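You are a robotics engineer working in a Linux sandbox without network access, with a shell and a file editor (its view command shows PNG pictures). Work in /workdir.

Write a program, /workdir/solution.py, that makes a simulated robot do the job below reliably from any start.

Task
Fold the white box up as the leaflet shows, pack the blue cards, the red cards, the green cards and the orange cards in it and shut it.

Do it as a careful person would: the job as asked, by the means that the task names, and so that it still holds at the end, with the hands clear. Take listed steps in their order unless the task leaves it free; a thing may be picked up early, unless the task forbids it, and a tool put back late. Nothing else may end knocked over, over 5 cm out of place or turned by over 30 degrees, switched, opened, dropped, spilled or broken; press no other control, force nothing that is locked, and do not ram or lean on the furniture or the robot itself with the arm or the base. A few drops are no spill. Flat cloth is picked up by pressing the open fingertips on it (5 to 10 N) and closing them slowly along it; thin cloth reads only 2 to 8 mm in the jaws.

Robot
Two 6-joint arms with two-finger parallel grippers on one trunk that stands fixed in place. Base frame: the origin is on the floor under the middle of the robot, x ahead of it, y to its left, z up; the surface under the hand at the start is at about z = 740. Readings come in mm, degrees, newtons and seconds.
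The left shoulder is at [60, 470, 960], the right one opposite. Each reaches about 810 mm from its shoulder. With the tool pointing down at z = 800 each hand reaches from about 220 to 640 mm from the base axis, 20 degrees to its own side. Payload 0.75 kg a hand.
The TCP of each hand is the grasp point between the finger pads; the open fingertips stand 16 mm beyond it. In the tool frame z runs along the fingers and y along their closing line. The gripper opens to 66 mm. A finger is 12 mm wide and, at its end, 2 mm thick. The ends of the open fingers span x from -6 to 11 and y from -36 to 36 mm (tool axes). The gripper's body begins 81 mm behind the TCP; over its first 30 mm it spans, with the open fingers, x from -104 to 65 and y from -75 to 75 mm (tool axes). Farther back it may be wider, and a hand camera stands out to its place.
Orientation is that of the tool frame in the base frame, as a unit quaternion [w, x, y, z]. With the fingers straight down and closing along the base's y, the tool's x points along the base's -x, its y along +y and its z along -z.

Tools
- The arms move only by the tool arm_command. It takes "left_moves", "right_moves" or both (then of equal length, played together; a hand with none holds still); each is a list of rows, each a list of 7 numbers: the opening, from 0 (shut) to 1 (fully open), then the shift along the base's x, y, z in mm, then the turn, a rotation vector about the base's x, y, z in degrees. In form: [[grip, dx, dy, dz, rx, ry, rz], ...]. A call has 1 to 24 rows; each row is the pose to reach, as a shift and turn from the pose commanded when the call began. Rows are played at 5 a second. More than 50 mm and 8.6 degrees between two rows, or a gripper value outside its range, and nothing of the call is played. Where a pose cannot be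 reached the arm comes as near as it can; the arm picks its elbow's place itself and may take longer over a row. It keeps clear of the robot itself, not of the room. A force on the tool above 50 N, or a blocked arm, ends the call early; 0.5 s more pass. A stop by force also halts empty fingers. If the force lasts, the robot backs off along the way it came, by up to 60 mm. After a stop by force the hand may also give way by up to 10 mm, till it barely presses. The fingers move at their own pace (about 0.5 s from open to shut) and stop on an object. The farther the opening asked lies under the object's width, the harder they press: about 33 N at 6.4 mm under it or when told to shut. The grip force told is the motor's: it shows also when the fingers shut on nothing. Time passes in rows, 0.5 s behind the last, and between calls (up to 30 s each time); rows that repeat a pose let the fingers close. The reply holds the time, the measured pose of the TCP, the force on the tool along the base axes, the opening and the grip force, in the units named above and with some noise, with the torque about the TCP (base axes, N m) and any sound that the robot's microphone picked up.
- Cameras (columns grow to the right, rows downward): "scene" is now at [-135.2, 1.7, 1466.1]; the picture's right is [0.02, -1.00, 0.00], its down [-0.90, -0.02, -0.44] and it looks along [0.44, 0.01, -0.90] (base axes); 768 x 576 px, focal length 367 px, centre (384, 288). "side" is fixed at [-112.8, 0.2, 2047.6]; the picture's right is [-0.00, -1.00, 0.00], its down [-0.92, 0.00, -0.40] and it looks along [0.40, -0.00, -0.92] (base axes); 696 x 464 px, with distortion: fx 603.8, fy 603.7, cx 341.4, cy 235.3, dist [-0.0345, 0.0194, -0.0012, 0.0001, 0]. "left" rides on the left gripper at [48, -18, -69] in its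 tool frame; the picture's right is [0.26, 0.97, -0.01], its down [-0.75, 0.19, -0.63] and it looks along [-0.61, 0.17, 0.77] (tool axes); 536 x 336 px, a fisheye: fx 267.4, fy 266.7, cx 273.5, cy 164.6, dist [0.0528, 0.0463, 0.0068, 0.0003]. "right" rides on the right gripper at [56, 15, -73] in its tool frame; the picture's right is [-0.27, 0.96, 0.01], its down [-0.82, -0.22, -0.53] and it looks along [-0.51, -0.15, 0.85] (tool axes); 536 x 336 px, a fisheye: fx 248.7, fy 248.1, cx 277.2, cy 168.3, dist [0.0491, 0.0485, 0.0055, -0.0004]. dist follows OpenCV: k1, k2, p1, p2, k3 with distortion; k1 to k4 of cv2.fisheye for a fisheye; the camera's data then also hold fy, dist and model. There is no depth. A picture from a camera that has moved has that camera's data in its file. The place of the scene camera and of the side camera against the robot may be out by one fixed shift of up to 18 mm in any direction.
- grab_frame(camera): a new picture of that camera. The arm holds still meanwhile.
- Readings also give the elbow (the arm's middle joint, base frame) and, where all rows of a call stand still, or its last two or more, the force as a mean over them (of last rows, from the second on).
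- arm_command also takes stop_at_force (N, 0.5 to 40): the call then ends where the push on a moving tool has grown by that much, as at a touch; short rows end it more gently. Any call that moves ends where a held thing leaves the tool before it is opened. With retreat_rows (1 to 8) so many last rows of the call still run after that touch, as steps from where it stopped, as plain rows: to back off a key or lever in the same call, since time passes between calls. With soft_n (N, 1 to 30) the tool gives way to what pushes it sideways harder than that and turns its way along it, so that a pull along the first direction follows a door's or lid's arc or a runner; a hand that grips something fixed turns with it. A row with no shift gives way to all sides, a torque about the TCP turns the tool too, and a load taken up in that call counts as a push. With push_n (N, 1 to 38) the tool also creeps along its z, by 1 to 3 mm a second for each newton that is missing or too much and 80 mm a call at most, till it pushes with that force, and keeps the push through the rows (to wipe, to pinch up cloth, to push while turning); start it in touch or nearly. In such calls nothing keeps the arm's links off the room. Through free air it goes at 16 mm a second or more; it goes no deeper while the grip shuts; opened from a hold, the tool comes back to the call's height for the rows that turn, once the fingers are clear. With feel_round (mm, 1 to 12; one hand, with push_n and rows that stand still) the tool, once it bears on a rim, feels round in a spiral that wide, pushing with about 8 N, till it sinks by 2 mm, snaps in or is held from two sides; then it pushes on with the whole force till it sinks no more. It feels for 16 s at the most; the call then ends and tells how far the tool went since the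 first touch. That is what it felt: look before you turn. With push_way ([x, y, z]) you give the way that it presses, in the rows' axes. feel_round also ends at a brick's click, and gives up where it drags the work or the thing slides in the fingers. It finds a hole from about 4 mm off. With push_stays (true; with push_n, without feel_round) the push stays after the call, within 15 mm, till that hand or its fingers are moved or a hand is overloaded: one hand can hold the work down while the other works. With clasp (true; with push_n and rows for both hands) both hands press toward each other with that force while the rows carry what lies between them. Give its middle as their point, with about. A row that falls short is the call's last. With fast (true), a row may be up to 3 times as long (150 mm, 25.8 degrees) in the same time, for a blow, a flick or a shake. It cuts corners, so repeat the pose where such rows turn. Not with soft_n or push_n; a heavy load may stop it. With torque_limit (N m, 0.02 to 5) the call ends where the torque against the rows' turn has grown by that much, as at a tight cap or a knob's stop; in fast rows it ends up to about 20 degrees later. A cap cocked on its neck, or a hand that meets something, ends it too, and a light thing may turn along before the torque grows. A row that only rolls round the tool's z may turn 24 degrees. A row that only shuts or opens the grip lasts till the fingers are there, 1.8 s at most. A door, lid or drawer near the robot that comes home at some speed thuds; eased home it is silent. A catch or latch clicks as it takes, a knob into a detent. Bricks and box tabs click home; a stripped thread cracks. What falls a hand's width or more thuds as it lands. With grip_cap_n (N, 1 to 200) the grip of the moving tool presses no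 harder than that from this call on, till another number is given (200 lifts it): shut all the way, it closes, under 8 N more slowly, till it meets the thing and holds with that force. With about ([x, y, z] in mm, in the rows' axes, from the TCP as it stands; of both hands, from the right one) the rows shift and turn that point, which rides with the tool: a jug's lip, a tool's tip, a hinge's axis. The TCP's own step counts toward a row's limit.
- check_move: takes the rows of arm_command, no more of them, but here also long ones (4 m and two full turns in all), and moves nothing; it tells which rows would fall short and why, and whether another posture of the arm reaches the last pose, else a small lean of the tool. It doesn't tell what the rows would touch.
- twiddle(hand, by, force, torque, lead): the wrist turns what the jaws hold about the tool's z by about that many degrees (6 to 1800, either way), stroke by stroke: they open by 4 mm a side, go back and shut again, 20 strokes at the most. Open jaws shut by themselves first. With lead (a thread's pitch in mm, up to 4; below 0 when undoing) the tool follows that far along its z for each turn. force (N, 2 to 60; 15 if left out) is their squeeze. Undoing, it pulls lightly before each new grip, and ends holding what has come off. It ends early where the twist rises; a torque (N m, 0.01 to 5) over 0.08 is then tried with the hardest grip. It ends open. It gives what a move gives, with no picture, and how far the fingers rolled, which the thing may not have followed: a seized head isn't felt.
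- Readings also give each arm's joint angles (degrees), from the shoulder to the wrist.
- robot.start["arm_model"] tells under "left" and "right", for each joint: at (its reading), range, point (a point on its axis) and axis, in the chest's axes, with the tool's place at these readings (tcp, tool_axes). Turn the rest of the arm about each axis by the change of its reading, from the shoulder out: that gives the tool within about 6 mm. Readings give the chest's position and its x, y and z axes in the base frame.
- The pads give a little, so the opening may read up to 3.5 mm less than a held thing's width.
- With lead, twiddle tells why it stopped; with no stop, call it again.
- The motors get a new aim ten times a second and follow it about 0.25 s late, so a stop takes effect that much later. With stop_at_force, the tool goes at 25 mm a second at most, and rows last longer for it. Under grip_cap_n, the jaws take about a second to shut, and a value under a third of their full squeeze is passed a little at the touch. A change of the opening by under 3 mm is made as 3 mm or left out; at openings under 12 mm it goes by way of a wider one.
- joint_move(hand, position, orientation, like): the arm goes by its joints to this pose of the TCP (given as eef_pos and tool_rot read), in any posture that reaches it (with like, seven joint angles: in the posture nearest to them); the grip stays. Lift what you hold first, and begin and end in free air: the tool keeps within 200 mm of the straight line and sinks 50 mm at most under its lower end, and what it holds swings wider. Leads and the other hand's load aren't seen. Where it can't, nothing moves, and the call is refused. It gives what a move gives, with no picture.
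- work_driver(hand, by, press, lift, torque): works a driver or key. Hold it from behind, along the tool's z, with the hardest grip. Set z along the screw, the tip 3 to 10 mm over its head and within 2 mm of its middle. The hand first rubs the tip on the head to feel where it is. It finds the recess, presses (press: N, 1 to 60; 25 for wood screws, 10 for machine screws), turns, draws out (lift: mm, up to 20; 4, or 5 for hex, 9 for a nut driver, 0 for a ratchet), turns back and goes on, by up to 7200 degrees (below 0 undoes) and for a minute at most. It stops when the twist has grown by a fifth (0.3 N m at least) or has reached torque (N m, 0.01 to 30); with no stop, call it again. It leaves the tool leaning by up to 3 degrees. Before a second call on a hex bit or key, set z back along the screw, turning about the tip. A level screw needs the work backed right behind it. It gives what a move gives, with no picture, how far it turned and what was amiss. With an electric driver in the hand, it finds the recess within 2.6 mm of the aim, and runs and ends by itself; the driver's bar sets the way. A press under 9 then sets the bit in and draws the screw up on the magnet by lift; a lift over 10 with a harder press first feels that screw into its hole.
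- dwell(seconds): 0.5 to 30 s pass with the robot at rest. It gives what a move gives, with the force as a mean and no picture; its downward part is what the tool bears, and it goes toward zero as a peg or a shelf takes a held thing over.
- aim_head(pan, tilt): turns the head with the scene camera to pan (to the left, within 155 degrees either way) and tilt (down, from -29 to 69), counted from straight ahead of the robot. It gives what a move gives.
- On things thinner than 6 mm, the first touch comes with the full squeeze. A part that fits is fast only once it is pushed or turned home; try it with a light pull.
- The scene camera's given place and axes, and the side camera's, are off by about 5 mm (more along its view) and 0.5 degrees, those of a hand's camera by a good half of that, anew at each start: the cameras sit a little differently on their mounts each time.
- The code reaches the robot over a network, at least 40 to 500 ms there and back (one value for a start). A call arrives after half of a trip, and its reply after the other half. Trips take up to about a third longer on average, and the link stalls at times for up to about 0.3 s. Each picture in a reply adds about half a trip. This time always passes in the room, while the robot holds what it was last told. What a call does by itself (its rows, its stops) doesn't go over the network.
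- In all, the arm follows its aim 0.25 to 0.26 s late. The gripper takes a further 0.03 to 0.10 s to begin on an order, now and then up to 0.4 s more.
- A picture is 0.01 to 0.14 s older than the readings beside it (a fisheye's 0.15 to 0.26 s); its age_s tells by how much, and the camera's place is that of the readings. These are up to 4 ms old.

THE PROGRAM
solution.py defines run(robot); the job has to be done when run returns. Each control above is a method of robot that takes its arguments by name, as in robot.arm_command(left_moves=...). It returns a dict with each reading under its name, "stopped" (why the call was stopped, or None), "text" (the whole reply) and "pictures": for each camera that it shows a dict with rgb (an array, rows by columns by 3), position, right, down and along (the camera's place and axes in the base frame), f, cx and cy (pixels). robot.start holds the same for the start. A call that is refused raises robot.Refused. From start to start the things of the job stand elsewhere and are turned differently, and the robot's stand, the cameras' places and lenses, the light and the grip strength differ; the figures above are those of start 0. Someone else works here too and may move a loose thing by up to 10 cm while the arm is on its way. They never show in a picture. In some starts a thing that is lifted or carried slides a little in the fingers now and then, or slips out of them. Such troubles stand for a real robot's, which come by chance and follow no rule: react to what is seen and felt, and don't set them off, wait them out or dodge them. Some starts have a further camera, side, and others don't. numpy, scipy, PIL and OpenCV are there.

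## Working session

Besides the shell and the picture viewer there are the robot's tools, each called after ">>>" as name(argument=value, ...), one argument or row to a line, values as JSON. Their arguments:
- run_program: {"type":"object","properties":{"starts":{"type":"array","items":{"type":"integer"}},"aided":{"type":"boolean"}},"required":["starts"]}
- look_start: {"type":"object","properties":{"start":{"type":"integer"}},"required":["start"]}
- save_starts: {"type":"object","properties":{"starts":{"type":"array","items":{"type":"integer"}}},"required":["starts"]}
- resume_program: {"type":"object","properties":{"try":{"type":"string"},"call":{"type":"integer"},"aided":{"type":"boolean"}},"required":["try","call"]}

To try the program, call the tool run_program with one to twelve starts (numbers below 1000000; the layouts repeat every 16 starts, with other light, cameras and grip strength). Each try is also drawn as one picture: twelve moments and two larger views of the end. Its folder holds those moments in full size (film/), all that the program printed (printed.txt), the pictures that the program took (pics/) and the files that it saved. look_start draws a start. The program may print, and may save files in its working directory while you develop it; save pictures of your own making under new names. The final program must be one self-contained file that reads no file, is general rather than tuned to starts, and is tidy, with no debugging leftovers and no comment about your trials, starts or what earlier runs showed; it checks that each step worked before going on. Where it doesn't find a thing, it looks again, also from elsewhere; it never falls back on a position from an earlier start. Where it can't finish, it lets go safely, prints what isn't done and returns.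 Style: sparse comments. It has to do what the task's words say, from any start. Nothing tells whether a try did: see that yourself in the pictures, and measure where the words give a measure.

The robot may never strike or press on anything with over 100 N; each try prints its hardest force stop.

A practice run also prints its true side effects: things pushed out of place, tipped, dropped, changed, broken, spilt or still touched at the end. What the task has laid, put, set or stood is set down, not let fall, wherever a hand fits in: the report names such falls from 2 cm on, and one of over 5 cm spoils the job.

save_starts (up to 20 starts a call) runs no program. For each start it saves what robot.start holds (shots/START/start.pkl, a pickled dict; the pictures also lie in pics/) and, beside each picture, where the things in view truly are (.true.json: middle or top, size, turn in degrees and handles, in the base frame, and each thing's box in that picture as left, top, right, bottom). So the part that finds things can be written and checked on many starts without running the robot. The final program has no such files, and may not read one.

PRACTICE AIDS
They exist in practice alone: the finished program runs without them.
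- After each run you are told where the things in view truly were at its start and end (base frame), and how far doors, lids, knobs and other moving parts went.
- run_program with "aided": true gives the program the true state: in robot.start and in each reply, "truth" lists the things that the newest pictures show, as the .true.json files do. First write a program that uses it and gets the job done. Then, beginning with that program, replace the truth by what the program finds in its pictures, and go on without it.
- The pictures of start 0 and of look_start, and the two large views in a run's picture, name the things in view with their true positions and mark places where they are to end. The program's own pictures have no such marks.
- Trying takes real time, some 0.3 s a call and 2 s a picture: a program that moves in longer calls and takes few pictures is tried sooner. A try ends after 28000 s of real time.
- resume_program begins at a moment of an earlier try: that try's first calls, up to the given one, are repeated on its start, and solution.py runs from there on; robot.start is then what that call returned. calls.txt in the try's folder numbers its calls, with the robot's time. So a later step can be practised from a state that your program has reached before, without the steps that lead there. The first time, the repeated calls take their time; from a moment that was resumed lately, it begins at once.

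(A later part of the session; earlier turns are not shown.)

View /workdir/runs/075_start54/film.png

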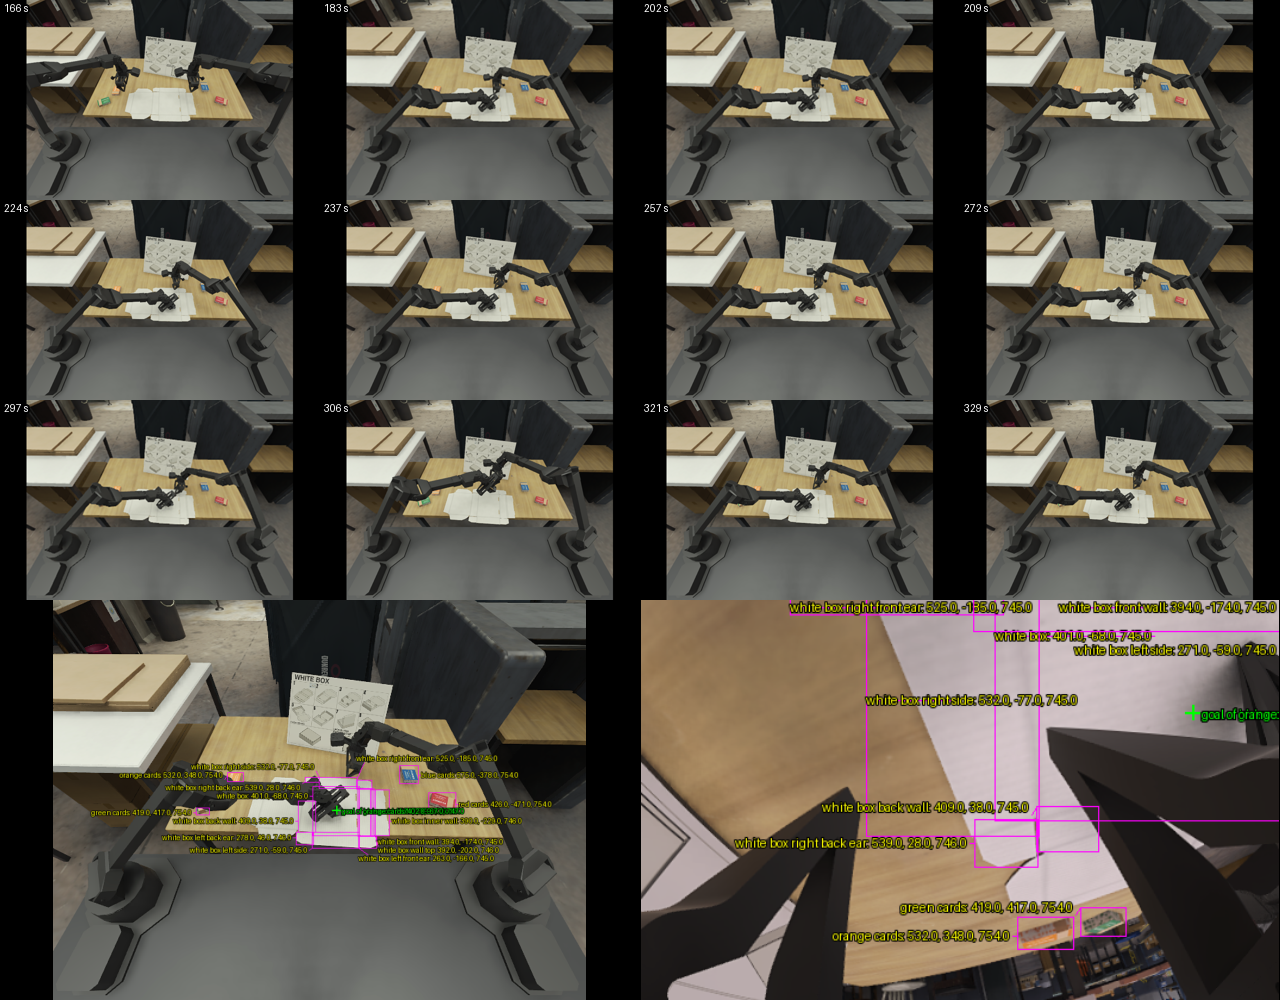

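```bash
cd /workdir; cp runs/071_start54/ck_laying.pkl runs/074_start54/; ./tr 074_start54 laying 87 221 | awk '/\| \(/ || ($1>=179 && $1<=191) || ($1>=160 && $1<=163) || ($1>=214 && $1<=218)' | cut -c1-130
```

```text
87  R(131 -39 19) g65 F(-11 -5 2) l(-47 -36 2) g0 F(-1 3 26) | (415 -79 745 -1 0) 
108  R(121 -43 6) g60 F(25 4 1) L(-43 -34 3) g0 F(-12 2 23) | (412 -79 745 -2 0) 
109  R(119 -43 7) g61 F(24 1 -2) l(-42 -33 3) g0 F(-13 3 26) | (410 -79 745 -2 0) 
117  R(117 -44 15) g60 F(19 -1 -4) l(-41 -33 3) g0 F(-12 3 27) | (408 -79 745 -3 0) Rside=10
123  R(109 -44 7) g61 F(22 -2 4) L(-19 -22 4) g0 F(-9 -1 23) | (401 -76 745 -4 0) 
124  R(104 -43 7) g60 F(19 -4 3) l(-15 -19 3) g0 F(-11 0 25) | (397 -74 745 -5 0) 
138  R(133 -43 33) g65 F(-12 -6 2) L(-15 -19 2) g0 F(14 -12 22) | (395 -73 745 -5 0) Rside=0
142  R(99 -46 6) g60 F(19 2 -4) l(-18 -19 3) g0 F(-2 2 30) | (392 -73 745 -5 0) 
154  R(97 -45 3) g60 F(18 2 1) L(-19 -19 2) g0 F(-5 6 28) | (390 -73 745 -6 0) 
157  R(94 -47 6) g60 F(14 -3 -5) l(-21 -20 2) g0 F(-6 7 31) | (388 -74 745 -6 0) Rside=2
160  R(94 -47 10) g60 F(22 3 -6) l(-21 -20 2) g0 F(-6 5 30) | 
161  R(94 -47 11) g60 F(17 1 -5) l(-21 -20 2) g0 F(-6 6 30) | Rside=9
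162  R(94 -47 13) g60 F(20 2 -4) l(-21 -20 3) g0 F(-5 7 31) | Rside=11
163  R(93 -47 15) g60 F(22 4 -5) l(-21 -20 3) g0 F(-6 6 31) | Rside=14
171  R(92 -50 9) g60 F(18 0 -5) l(-23 -21 2) g0 F(-3 0 29) | (386 -74 745 -7 0) Rside=2
179  R(97 -47 23) g64 F(-11 -6 3) l(-23 -21 2) g0 F(8 -2 26) | 
180  R(91 -50 11) g60 F(21 1 0) L(-24 -21 3) g0 F(-3 2 27) | 
181  R(89 -51 12) g60 F(20 2 -4) l(-25 -22 2) g0 F(-4 3 27) | (383 -75 745 -7 0) 
182  R(88 -52 12) g60 F(21 1 -4) l(-26 -22 3) g0 F(-6 3 28) | 
183  R(88 -51 14) g60 F(19 0 -4) l(-26 -22 3) g0 F(-5 3 28) | Rside=2
184  R(51 -18 15) g58 F(6 5 -1) l(-26 -22 2) g0 F(-4 1 27) | Rside=0
185  R(106 -50 39) g63 F(-11 -6 2) L(-26 -22 2) g0 F(7 -3 25) | 
187  R(93 -51 29) g63 F(-11 -7 2) l(-26 -22 2) g0 F(7 -4 25) | 
188  R(90 -53 15) g60 F(10 -4 5) L(-26 -22 3) g0 F(-5 4 28) | 
189  R(88 -54 17) g60 F(14 -2 -4) l(-27 -23 2) g0 F(-5 3 28) | (380 -75 745 -8 0) Rside=2
190  R(52 -23 19) g58 F(8 5 -3) l(-26 -23 2) g0 F(-5 3 27) | Rside=-0
191  R(107 -51 42) g65 F(6 3 -3) L(-26 -23 2) g0 F(5 0 29) | 
195  R(86 -47 11) g61 F(18 -1 -4) l(-29 -24 3) g0 F(-7 7 33) | (378 -77 745 -9 0) Rside=2
214  R(81 -56 5) g60 F(12 -5 5) L(-30 -24 3) g0 F(-7 7 28) | 
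215  R(81 -57 8) g60 F(15 -1 -4) l(-30 -25 3) g0 F(-9 8 31) | Rside=4
216  R(80 -57 12) g60 F(22 5 -4) l(-31 -25 3) g0 F(-9 7 30) | Rside=8
217  R(80 -57 13) g59 F(22 4 -6) l(-31 -25 3) g0 F(-8 7 30) | Rside=10
218  R(79 -57 17) g60 F(23 4 -5) l(-31 -25 3) g0 F(-8 7 30) | Rside=14
```

```bash
cd /workdir && ls && wc -l src/*
```

```text
build
dev
dry
lg
m
mkexp
mont.py
old
pics
runs
shots
smoke
solution.py
src
src_064
src_067
src_069
src_070
start0
sub.py
tr
  252 src/a_core.py
  379 src/b_vision.py
  149 src/b_y_packs.py
   89 src/c_rig.py
  464 src/d_job.py
  519 src/e_steps.py
 1852 total
```

```bash
cd /workdir && cat src/e_steps.py
```

```text
# ----------------------------------------------------------------- the job

class Job(Bench):
    # panel: (width, angle to fold to, least angle at rest, place along the crease,
    #         stance of the folding hand, point and stance of the holding hand)
    FLAPS = {
        'far side': (49.2, 140, 55, -55, (6, -24, 90), (-45, -35), (-15, 30, 30)),
        'near side': (49.2, 140, 55, 50, (-6, -20, 90), (66, 66), (0, 35, 30)),
        'far wing': (41.9, 178, 84, 18, (6, 28, -90), (-45, 205), (-15, -30, -30)),
        'near wing': (41.9, 178, 84, 8, (-6, 20, -90), (78, 198), (0, -34, 0)),
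        'flap': (41.0, 126, 42, 0, (0, 12, 0), (0, 143), (-5, -31, 0)),
    }
    # ear: (stance of the folding hand, point and stance of the holding hand)
    EARS = {
        'near front ear': ((2, -15, 90), (-58, 50), (0, 22, 90)),
        'near back ear': ((2, 35, -90), (-56, -28), (0, -12, -90)),
        'far front ear': ((0, -25, 90), (60, 50), (0, 30, 90)),
        'far back ear': ((-12, 38, -90), (60, -25), (0, -18, -90)),
    }

    def steps(self):
        """Each step: what it is, how it is done, how it is checked, and what these two take."""
        def folds(action, names):
            return [(f'folding the {name}', action, self.is_folded, name) for name in names]

        return [('finding the box', self.calibrate, None),
                ('laying the box ready', self.lay_ready, None, -75, 30),
                *folds(self.fold_flap, ('far side', 'near side')),
                *folds(self.fold_ear, self.EARS),
                ('raising the front wall', self.raise_front, self.is_raised),
                ('locking the inner wall', self.lock_front, self.is_locked),
                *folds(self.fold_flap, ('far wing', 'near wing', 'flap')),
                *((f'packing the {colour} cards', self.pack, self.is_packed, colour)
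                  for colour in HUES),
                ('squaring the wings', self.square_wings, None),
                ('lifting the back wall', self.raise_back, self.is_back_raised),
                ('shutting the lid', self.shut, self.is_shut)]

    def insist(self, what, action, check, *args, tries=5):
        def attempt(call, *args):
            try:
                return call(*args) in (None, True)
            except (Trouble, self.rig.robot.Refused, ValueError, cv2.error) as trouble:
                print(f'{what}: {trouble}')
                DBG('TROUBLE', what, trouble, TRUTH())
                if call != self.let_go:
                    attempt(self.let_go)
                return False

        for _ in range(tries):
            smooth = attempt(action, *args)
            if attempt(check, *args) if check else smooth:
                CKPT(self, what)
                return
            DBG('AGAIN', what)
        raise Unfinished(what)

    def lay_ready(self, y=-75, spare=0, reach=(415, 426)):
        edge = np.polyval(self.table_edge, (y + 25) * self.lid_arm.side)
        self.slide_box(np.clip(edge + 108, *reach), y, spare)

    def is_folded(self, name):
        shapes = [{name: angle} for angle in range(0, 125, 4)]
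        if name in self.FLAPS:
            self.look(shapes)
            return self.box.angles[name] > self.FLAPS[name][2]
        self.look(shapes, [{PANELS[name][0]: angle} for angle in range(58, 83, 4)])
        return self.box.angles[name] > 70

    # --------------------------------------------- sides, wings and lid flap

    def on_panel(self, name, point, gap, force=(0, 0, 0), level=False):
        """The outer fingertip of the folding hand on a point.

        At the table's near edge the hand is held almost level: the inner fingertip
        then rests on the board and keeps the outer one from dropping over that edge.
        """
        stance = self.FLAPS[name][4]
        finger = np.sign(attitude(*stance)[:, 1] @ crease(name)[1])
        if level and name in self.tilts:
            stance = (-self.tilts[name], *stance[1:])
        return self.aim(point, stance, gap, finger, force)

    def pry(self, name, arm, holder):
        """Lifts a panel off the table by its cut edge."""
        def edge(height):
            return self.spot(name, np.degrees(np.arcsin(min(1, height / width))), width, place)

        def low(off, force=(0, 0, 0)):
            return self.on_panel(name, start + off * out, 58 + off, force, level=True)

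        width, _, _, place, stance, *_ = self.FLAPS[name]
        (start, out, _), height = edge(0), width * sin(28)
        finger = np.sign(attitude(*stance)[:, 1] @ out)
        touch, squeeze = apply(self.box.pose, start), 26 if name == 'flap' else 22
        if 'near' in name:
            margin = touch[0] - np.polyval(self.table_edge, touch[1])
            self.tilts.setdefault(name, 2.7 if -14 < margin < 22 else 6)
        self.move({arm: self.way(arm, low(7).moved(10 * UP))})
        self.move({arm: [low(7, -4 * UP), *(low(0, -6 * UP - n * out) for n in (4, squeeze))],
                   holder: [holder.aim] * 5 + [self.push(holder, (squeeze - 8) * out - 30 * UP)]},
                  step=3)
        SHOW(self, 'in', arm, finger)
        first, risen, lift = self.tip(arm, finger), 0, 2
        for k in range(14):
            point, along, across = edge(max(0, risen) + 6.5)
            self.move({arm: [self.on_panel(name, point, 58, lift * across - squeeze * along)]}, 3)
            tip = self.tip(arm, finger)
            before, risen = risen, tip[2] - max(-1, first[2])
            slipped = (first - tip) @ out > 18
            if risen > height or slipped:
                break
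            gain = risen - before if k else 0
            lift = np.clip(lift + min(1.8, 6 - 1.5 * gain), 2, 13)
        if 'near' in name and (slipped or risen < 5):
            tilt = self.tilts[name]
            self.tilts[name] = min(6, tilt + 1) if slipped else min(2.5, tilt - 0.7)
        SHOW(self, 'pried %d %.0f %s' % (k, lift, self.tilts.get(name, '')), arm, finger)
        (point, along, _), lower = edge(height), edge(height / 2)[0]
        self.move({arm: [self.on_panel(name, point, 58, -3 * along),
                         *(self.on_panel(name, lower + off * out, 64) for off in (2, 12))],
                   holder: [self.push(holder, -28 * UP)]}, step=8)
        self.locate()
        DBG('located', ERR(self))
        self.move({arm: [self.on_panel(name, lower + 12 * out, 64), low(7, -3 * UP)]}, step=8)

    def fold_flap(self, name):
        def arc(angle, force):
            point, along, across = self.spot(name, angle, width - 13 * (angle >= 80), place)
            push = across * min(1, angle / 100 + 0.2) - along * (angle < 50)
            return self.on_panel(name, point - 10 * UP * (angle < 80),
                                 np.interp(angle, (50, 135), (64, 24)), force * push)

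        width, most, _, place, _, *held = self.FLAPS[name]
        arm, holder = [self.front_arm, self.lid_arm][::1 if 'side' in name else -1]
        if name in ('near wing', 'flap'):
            self.slide_box(402, -170)
        else:
            self.lay_ready(-75 if 'side' in name else -125)
        start, out, _ = self.spot(name, 0, width, place)
        self.hold(holder, *held)
        if self.box.angles[name] < 9:
            self.pry(name, arm, holder)
        else:
            self.move({arm: self.way(arm, self.on_panel(name, start + 7 * out + 5 * UP, 64))})
        self.move({arm: [self.on_panel(name, start, 62, -3 * UP - 7 * out, level=True),
                         *(arc(a, 5) for a in np.linspace(18, most, 9))]}, step=6)
        SHOW(self, 'folded', arm)
        self.move({arm: [arc(a, 0) for a in np.linspace(most, most / 2 - 12, 6)]}, step=10)
        self.box.angles[name] = most / 2
        self.withdraw(arm, holder)

    # ------------------------------------------------------------------ ears

    def fold_ear(self, name):
        """Sweeps an ear round and pinches it flat on its side, so that it springs back square."""
        def at(angle, depth, gap, side, force=0):
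            point, _, across = self.spot(name, angle, 33, 4 * s, depth, **{PANELS[name][0]: side})
            return self.aim((*point[:2], 31), stance, gap, finger, force * across * [1, 1, 0])

        stance, *held = self.EARS[name]
        arm, holder = [self.front_arm, self.lid_arm][::1 if 'front' in name else -1]
        s = ENDS[name.split()[0]]
        finger = -s * np.sign(attitude(*stance)[0, 1])
        self.lay_ready()
        self.hold(holder, *held, gap=60, force=30)
        self.move({arm: self.way(arm, at(0, -28, 5, 66))})
        self.move({arm: [at(0, -12, 5, 83, 1), at(15, -12, 5, 83, 3), at(40, -12, 20, 83, 2)]}, 8)
        self.move({arm: [at(60, -10, 40, 80, 1.5), at(90, -9, 60, 72, 1.5)]}, step=8)
        self.move({arm: [at(115, -8, 58, 72, 1), at(140, -5, 40, 80)]}, step=8)
        self.move({arm: [at(160, -2, 26, 80), at(172, -1.5, 4, 81)]}, step=5, rest=3)
        SHOW(self, 'pinch', arm, finger)
        self.move({arm: [at(160, -2, 26, 80), at(140, -5, 45, 80), at(115, -8, 58, 72),
                         at(90, -9, 60, 68), at(70, -10, 60, 66)]}, step=8)
        self.box.angles[name] = 90
        self.withdraw(arm, holder)

    # ------------------------------------------------------------ front wall

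    FRONTS = [{'front': front, 'top': top, 'inner': inner}
              for front in (0, 8, 16, 24, 30, 36, 42, 48, 56, 66, 78, 90)
              for top, inner in ((0, 0), (16, 2), (32, 4), (45, 4), (58, 4), (70, 4), (82, 4),
                                 (10, 82), (55, 56), (82, 56), (84, 96))]

    def on_side(self, u, gap, height=3, finger=0, force=0):
        return self.aim((u, 25, height), (0, 22, 90), gap, finger, -force * UP)

    def take_side(self):
        """Pinches the near side upright and pins the box to the table by it."""
        arm, side = self.lid_arm, self.on_side
        self.move({arm: self.way(arm, side(-116, 52, 78), 100)}, step=30)
        self.confirm()
        self.move({arm: [side(-116, 52, 6)]})
        self.move({arm: [side(-98, 44, 3, -1, 6), side(-104, 8, 3, -1, 6), side(-106, 0, force=6),
                         side(-106, 0, force=28)]}, step=4, rest=1)
        SHOW(self, 'side', arm)
        expect(arm.gap > 0.7, 'the near side is not between the fingers')
        slack, self.box.angles['near side'] = self.box.angles['near side'], 90
        self.locate()
        DBG('located', ERR(self))
        self.box.angles['near side'] = slack

    def free_side(self):
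        arm, side = self.lid_arm, self.on_side
        self.move({arm: [side(-106, 0, 4)]}, rest=1)
        self.move({arm: [side(-106, 14, 7)]}, rest=1)
        self.move({arm: [side(-106, 14, 17), side(-114, 48, 23)]}, step=6, rest=1)
        self.withdraw(arm)

    def raise_front(self):
        """Stands the front wall up and creases the inner wall so that it stays bent over."""
        def push(front, top=0, force=3):
            reach = np.interp(front, (45, 80), (52, 44))
            point, along, across = self.spot('top', top, reach, front=front)
            return self.aim(point + [0, 3.5, -9], (0, np.interp(front, (50, 90), (-22, -5)), 0), 64,
                            -1, force * across - 4 * along * (front < 45))

        arm, holder = self.front_arm, self.lid_arm
        self.lay_ready(-125)
        self.take_side()
        self.move({arm: self.way(arm, self.aim((0, -194, 12), (0, -22, 0), 64, -1))})
        self.move({holder: [self.on_side(-106, 0), self.on_side(-106, 0, 25)],
                   arm: [self.aim((0, -192, 0), (0, -22, 0), 64, -1)]}, step=6)
        self.work_against(holder, arm, [push(6, force=0), push(8, force=0)], 4)
        SHOW(self, 'under', arm, -1)
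        self.move({holder: [self.on_side(-106, 0), self.on_side(-106, 0, force=28)]}, step=6)
        self.work_against(holder, arm, [push(a) for a in (15, 22, 30, 38)], 5)
        SHOW(self, 'lifted', arm, -1)
        self.work_against(holder, arm, [push(a, force=2) for a in range(50, 91, 10)], 8)
        for force in (5, 9, 13):
            self.work_against(holder, arm, [push(90, 32, force)], 4, 1)
            SHOW(self, 'broken', arm, -1)
            if self.tip(arm, -1)[1] > -55:
                break
        self.crease_top(arm, holder)
        self.move({arm: self.rise(arm, 115)}, step=15)
        self.free_side()

    def crease_top(self, arm, holder):
        """Takes the inner wall, lays the front wall back by it and presses the two together."""
        def handle(front, lean, gap=0):
            point = self.spot('front', front, 49.3, 40, 0)[0]
            return self.aim(point + [0, 30 * sin(lean), 30 * cos(lean)], (0, lean, 0), gap)

        def press(top, lean, gap, force=0):
            point, _, across = self.spot('top', top, 32, 40, front=0)
            return self.aim(point, (0, lean, 0), gap, -1, force * across)

        self.work_against(holder, arm, [handle(72, 15, 40)], 8)
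        self.move({arm: [handle(72, 15)]}, rest=3)
        SHOW(self, 'grip', arm)
        if arm.gap > 0.7:
            self.move({arm: [handle(a, 38 - 0.3 * a) for a in (60, 45, 30, 15, 0)]}, step=7)
            SHOW(self, 'laid', arm)
            self.move({arm: [press(130, 36, 14), press(145, 20, 26, 3), press(160, 5, 28, 6),
                             press(175, 0, 28, 8)]}, step=5, rest=1)
            SHOW(self, 'over', arm, -1)
            self.move({arm: [press(top, 0, 38) for top in (170, 145, 120, 90)]}, step=8)
            self.box.angles.update(front=20, top=82, inner=4)

    def is_raised(self):
        self.look(self.FRONTS)
        return self.box.angles['front'] > 10 and self.box.angles['top'] > 60

    def lock_front(self):
        """Rolls the inner wall over the ears while both sides are kept upright."""
        arm, holder = self.front_arm, self.lid_arm
        self.lay_ready(-125)
        self.take_side()
        self.square_corner(arm, holder)
        if self.roll_in(arm, holder) and self.flatten(arm, holder):
            self.press_home(arm)
        self.move({arm: [self.push(arm, -8 * UP)]}, grip_cap_n=200)
        self.free_side()
        self.move({arm: [arm.aim.moved(3 * UP), arm.aim.moved(3 * UP, gap=OPEN)]}, rest=3)
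        self.move({arm: self.rise(arm, 100)}, step=10)

    def square_corner(self, arm, holder):
        """One finger stands the far side up, the other the front wall, whose top traps the ears."""
        def corner(u, angle, inward=0, forward=0):
            _, v, z = self.spot('front', angle, 49.3, depth=0)[0]
            return self.aim((u, v - 7.5, z - 19), (0, 0, -40), 64, -1, (-inward, forward, 0))

        self.move({arm: self.way(arm, self.aim((100, -146, 8), (0, 0, -40), 64, -1), 100)})
        self.work_against(holder, arm, [corner(100, 28), corner(99, 40, 0, 2.5),
                                        corner(98, 52, 0, 3.5), corner(73, 52, 6, 3.5)], 5, 1)
        SHOW(self, 'side', arm, 1)
        self.work_against(holder, arm, [corner(73, 70, 4.5, 8), corner(73, 90, 3, 10)], 5, 1)
        SHOW(self, 'corner', arm, -1)
        self.work_against(holder, arm, [
            corner(73, 90, 0, 8), self.aim((73, -87, 32), (-24, -25, -50), 66, -1, (0, 8, 0)),
            self.aim((71, -83.5, 32), (0, -38, 0), 66, -1, (0, 8, 0))], 6)
        SHOW(self, 'swung', arm, -1)

    def roll_in(self, arm, holder):
        """One finger backs the front wall while the other turns the inner wall down onto it."""
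        def roll(v, z, forward, down):
            span = v + 83.5, max(0, z - 31)
            return self.aim((70, v, z), (0, -heading(span), 0), norm(span), 1, (0, forward, -down))

        self.work_against(holder, arm, [roll(-48, 68, 8, 0), roll(-49.5, 54, 7.5, 2)], 5, 1)
        SHOW(self, 'backed', arm, 1)
        self.work_against(holder, arm, [roll(-49, 44, 7, 7), roll(-51, 36, 5, 9),
                                        roll(-55, 29, 3, 7)], 4, 1)
        SHOW(self, 'rolled', arm, 1)
        return self.tip(arm, 1)[2] < 42 and arm.gap < 42

    def flatten(self, arm, holder):
        """Squeezes the inner wall upright by its edge; rocking eases its tabs over the floor."""
        def foot(lean, gap, force, height=3):
            aim = self.aim((26, width - 82, height), (0, lean, 0), max(gap, width + 0.3 * lean), 1)
            return aim.moved(gap=gap, force=-force * UP)

        for _ in range(9):
            width = min(arm.gap, 28)
            for force in (9, 14, 20):
                self.work_against(holder, arm, [foot(12, width + 12, force)], 5)
                SHOW(self, 'low', arm, 1)
                if self.tip(arm, 1)[2] < 5:
                    break
            width = np.clip(width - 3, 9, 23)
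            self.move({arm: [foot(12, width + 4, 8)] * 2 + [foot(12, 0, 8)]}, step=5, rest=2)
            SHOW(self, 'sq', arm, 1)
            width = max(9, arm.gap - 6)
            self.move({arm: [foot(a, 0, 3, 6.5 - a / 4) for a in range(10, -1, -1)]}, rest=1)
            SHOW(self, 'rock', arm, 1)
            if arm.gap < 10:
                return arm.gap > 5
        return False

    def press_home(self, arm):
        """Pinches the double wall and strokes it down till the tabs click into their slots."""
        def wall(height, gap, force=0):
            return self.aim((26, -78.2, height), (0, 0, 0), gap, force=-force * UP)

        self.move({arm: [wall(5, 0)]}, rest=5, grip_cap_n=6)
        SHOW(self, 'eased', arm)
        for squeeze in (10, 18, 200):
            self.move({arm: [arm.aim.moved(2 * UP, gap=14)]}, rest=2)
            self.move({arm: [wall(24, 14)]}, step=6)
            self.move({arm: [wall(24, 0)]}, rest=4, grip_cap_n=squeeze)
            for force in (14, 22, 29, 35, 40):
                self.move({arm: [wall(21, 0, force)]}, rest=2)
                SHOW(self, 'push %d %d' % (squeeze, force), arm)
                if self.rig.clicks >= 2 or self.tip(arm)[2] < 15:
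                    break
            self.move({arm: [wall(self.tip(arm)[2], 0)]})
            if self.rig.clicks >= 2:
                break
        self.box.angles.update({'front': 90, 'top': 84, 'inner': 96,
                                'near side': 90, 'far side': 90})

    def is_locked(self):
        self.look(self.FRONTS, *([{f'{end} side': a} for a in range(62, 95, 4)] for end in ENDS))
        if self.box.angles['front'] < 80:
            self.rig.clicks = 0
        return self.rig.clicks > 0

    # --------------------------------------------------------------- packing

    def pack(self, colour):
        """The packs go in two stacks of two."""
        self.lay_ready(-25, reach=(400, 418))
        self.find_packs()
        below = [pack.place + UP * pack.size[2] for pack in self.packed.values()]
        u = (-40, 40, 40, -40)[len(below)]
        level = max([BOARD] + [top[2] for top in below if top[0] * u > 0])
        goal = frame(apply(self.box.pose, (u, 6, level)), rot(UP * heading(self.box.pose[:, 1])))
        self.carry_pack(colour, goal, 64)
        self.packed[colour] = Pack(inv(self.box.pose) @ goal, self.packs.pop(colour).scale)

    def is_packed(self, colour):
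        self.park()
        view = self.locate()
        KEEP('packed', view=view, box=self.box, colour=colour, packed=self.packed)
        pack = self.packed.pop(colour, None)
        if pack and shows_colour(view, self.box, pack, colour):
            self.packed[colour] = pack
            DBG('lies', PERR(self, colour, Pack(self.box.pose @ pack.pose, pack.scale)))
        return colour in self.packed

    # ------------------------------------------------------------------- lid

    WINGS = 'near wing', 'far wing'
    LIDS = [{'back': back, 'lid': lid, 'flap': 90 if lid > 70 else 60} for back, lid in (
        *product(range(0, 49, 8), (0, 20, 35)), *product(range(44, 77, 8), range(44, 61, 4)),
        (82, 62), (86, 76), (87, 80), (87, 84), (88, 88), (88, 93))]

    def square_wings(self):
        """A wing that has been pushed open since it was folded would land on the side."""
        for name in self.WINGS:
            if not self.is_folded(name):
                self.fold_flap(name)
                expect(self.is_folded(name), f'the {name} stands open')

    def raise_back(self):
        """Breaks the back wall's crease by lifting the lid by its flap."""
        def by_flap(angle, force=0, gap=0):
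            point, _, across = self.spot('back', angle, 202, depth=0)
            lean = 20 - 0.7 * angle
            return self.aim(point + [0, 20 * sin(lean), 20 * cos(lean)], (0, lean, 0), gap,
                            force=force * across)

        arm, holder = self.lid_arm, self.front_arm
        self.lay_ready(-25, reach=(400, 418))
        stack = max(pack.place[2] + pack.size[2] for pack in self.packed.values())
        self.hold(holder, (-40, -15), (-10, -30, 0), 0, 22, stack)
        self.move({arm: self.way(arm, by_flap(0, gap=44), 110)})
        self.move({arm: [by_flap(0)]}, rest=2)
        expect(arm.gap > 0.7, 'the flap is not between the fingers')
        self.move({arm: [by_flap(a, 1) for a in range(10, 61, 10)]}, step=12)
        SHOW(self, 'raised', arm)
        self.move({arm: [by_flap(a) for a in (50, 40, 30, 22)]}, step=14)
        self.move({arm: [arm.aim.moved(gap=60)]}, rest=2)
        self.box.angles['back'] = 18
        self.withdraw(arm, holder, height=135)

    def is_back_raised(self):
        self.look(self.LIDS)
        return self.spot('lid', self.box.angles['lid'], 153)[0][2] > 35

    def behind(self, back, lid, force=(0, 0, 0), off=0):
        """One fingertip on the lid's outside; once that leans in, the other backs the box."""
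        if back + lid < 89:
            edge = self.spot('lid', lid, 153, back=back)[0]
            return self.aim(edge + [0, off - 4, -22], (0, 40, 0), np.clip(edge[2] - 80, 0, 64), -1)
        point = self.spot('lid', lid, 55, depth=-3 - off, back=back)[0]
        lean = np.degrees(np.arccos(max(cos(40), (83.5 - point[1]) / 64)))
        return self.aim(point, (0, lean, 0), 64, -1, force)

    def before(self, v, z, lean, force=(0, 0, 0)):
        """Both fingertips side by side, coming from the front with their leading corners."""
        return self.aim((0, v - 5 * cos(lean), z - 10 * sin(lean)), (0, -lean, 90), 60, force=force)

    def shut(self):
        """Pushes the lid over and tucks its flap in; the hands take turns at backing the box."""
        arm, helper = self.lid_arm, self.front_arm
        back, lid = self.box.angles['back'], self.box.angles['lid']
        self.move({arm: [self.behind(back, lid, off=45).moved(70 * UP)],
                   helper: [self.before(-125, 130, 45), self.before(-115, 75, 45)]}, step=30)
        self.confirm()
        if back + lid < 166:
            self.push_over(arm, helper, back, min(lid, 58))
            self.tuck(arm, helper)
        self.move({helper: [self.before(-50, 105, 35)]})
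        self.move({helper: [self.before(-50, 72, 35, -2 * UP)]}, step=6)
        self.move({arm: [self.behind(90, 64, off=40)]}, step=10)
        for force in (3, 6, 10):
            self.move({helper: [self.before(-50, 58, 35, -force * UP)]}, step=3, rest=1)
            SHOW(self, 'shut', helper)
            if not 55 < self.tip(helper)[2] < 62:
                break
        self.move({helper: [self.before(-50, z, 35) for z in (60, 75, 100)]}, step=6)
        self.box.angles.update(self.LIDS[-1])

    def push_over(self, arm, helper, back, lid):
        behind = self.behind
        self.move({arm: [behind(back, lid, off=45)], helper: [self.before(-95, 42, 45)]})
        self.move({helper: [self.before(-84, 42, 45)]}, step=4)
        self.move({arm: [behind(a, lid) for a in (*np.arange(back, 85, 10), 88, 90)]}, step=12)
        self.move({arm: [behind(90, a, (0, -2.5 * cos(a), -2.5 * sin(a)))
                         for a in np.linspace(lid, 64, 7)]}, step=5)
        SHOW(self, 'ajar', arm, -1)
        expect(difference(arm.pose, arm.aim.pose)[2] < 9, 'the lid does not come down')
        self.move({helper: [self.before(-125, 50, 45), self.before(-130, 100, 25)]})
        self.box.angles.update(back=90, lid=59, flap=60)

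    def tuck(self, arm, helper):
        """Bends the flap down and takes it in behind the front wall; the lid comes along."""
        def glance(lids, flaps):
            self.move({helper: [self.before(-115, 125, 20)]}, rest=2)
            self.measure([self.rig.view('scene'), self.rig.view(helper.hand)],
                         [{'back': 90 - a, 'lid': lid + a} for a in (0, 5) for lid in lids],
                         [{'flap': flap} for flap in flaps])
            return map(self.box.angles.get, ('back', 'lid', 'flap'))

        def on_flap(lid, flap, force):
            _, v, z = self.spot('flap', flap, 36, 0, -3, lid=lid)[0]
            return self.before(v, max(58, z), 20, (0, force, 0))

        back, lid, flap = glance(range(48, 69), range(30, 71, 5))
        ajar = back + lid - 86
        self.move({helper: [on_flap(lid, flap - 25, 0)]})
        self.move({helper: [on_flap(lid, flap + (104 - flap) * k / 5, 0.7 * k) for k in range(6)],
                   arm: [self.behind(90, ajar, (0, -1 - 0.6 * k, -2)) for k in range(6)]}, rest=1)
        SHOW(self, 'tuck', helper)
        self.move({helper: [on_flap(a, 108, 3.5) for a in np.linspace(lid, 166 - back, 6)],
                   arm: [*(self.behind(90, a, (0, -4, -3)) for a in np.linspace(ajar, 79, 6)),
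                         self.behind(90, 82, (0, -4, -4))]}, rest=2)
        SHOW(self, 'in', helper)
        self.move({helper: [self.before(-80, 60, 20), self.before(-95, 70, 20)],
                   arm: [self.behind(90, 82, -4 * UP)]}, step=8)
        self.box.angles.update(back=90, lid=80, flap=95)
        back, lid, flap = glance(range(72, 88), (40, 50, 55, 60, 95))
        expect(back + lid > 166.5 and flap > 72, 'the flap did not go in')

    def is_shut(self):
        views = self.look(self.LIDS)
        inside = self.box.bent(dict.fromkeys(self.WINGS, 90))
        outside = [inside.bent({name: angle}) for name in self.WINGS for angle in (0, -20)]
        return (inside.angles['back'] + inside.angles['lid'] > 175.5
                and max(support(views, box) for box in outside) < support(views, inside) + 30)


def run(robot):
    job = Job(robot)
    steps = job.steps()
    try:
        while steps:
            job.insist(*steps[0])
            steps.pop(0)
    except Unfinished:
        print('Not done:', ', '.join(step[0] for step in steps))
    try:
        job.park()
    except Trouble as trouble:
        print(f'parking the hands: {trouble}')
```

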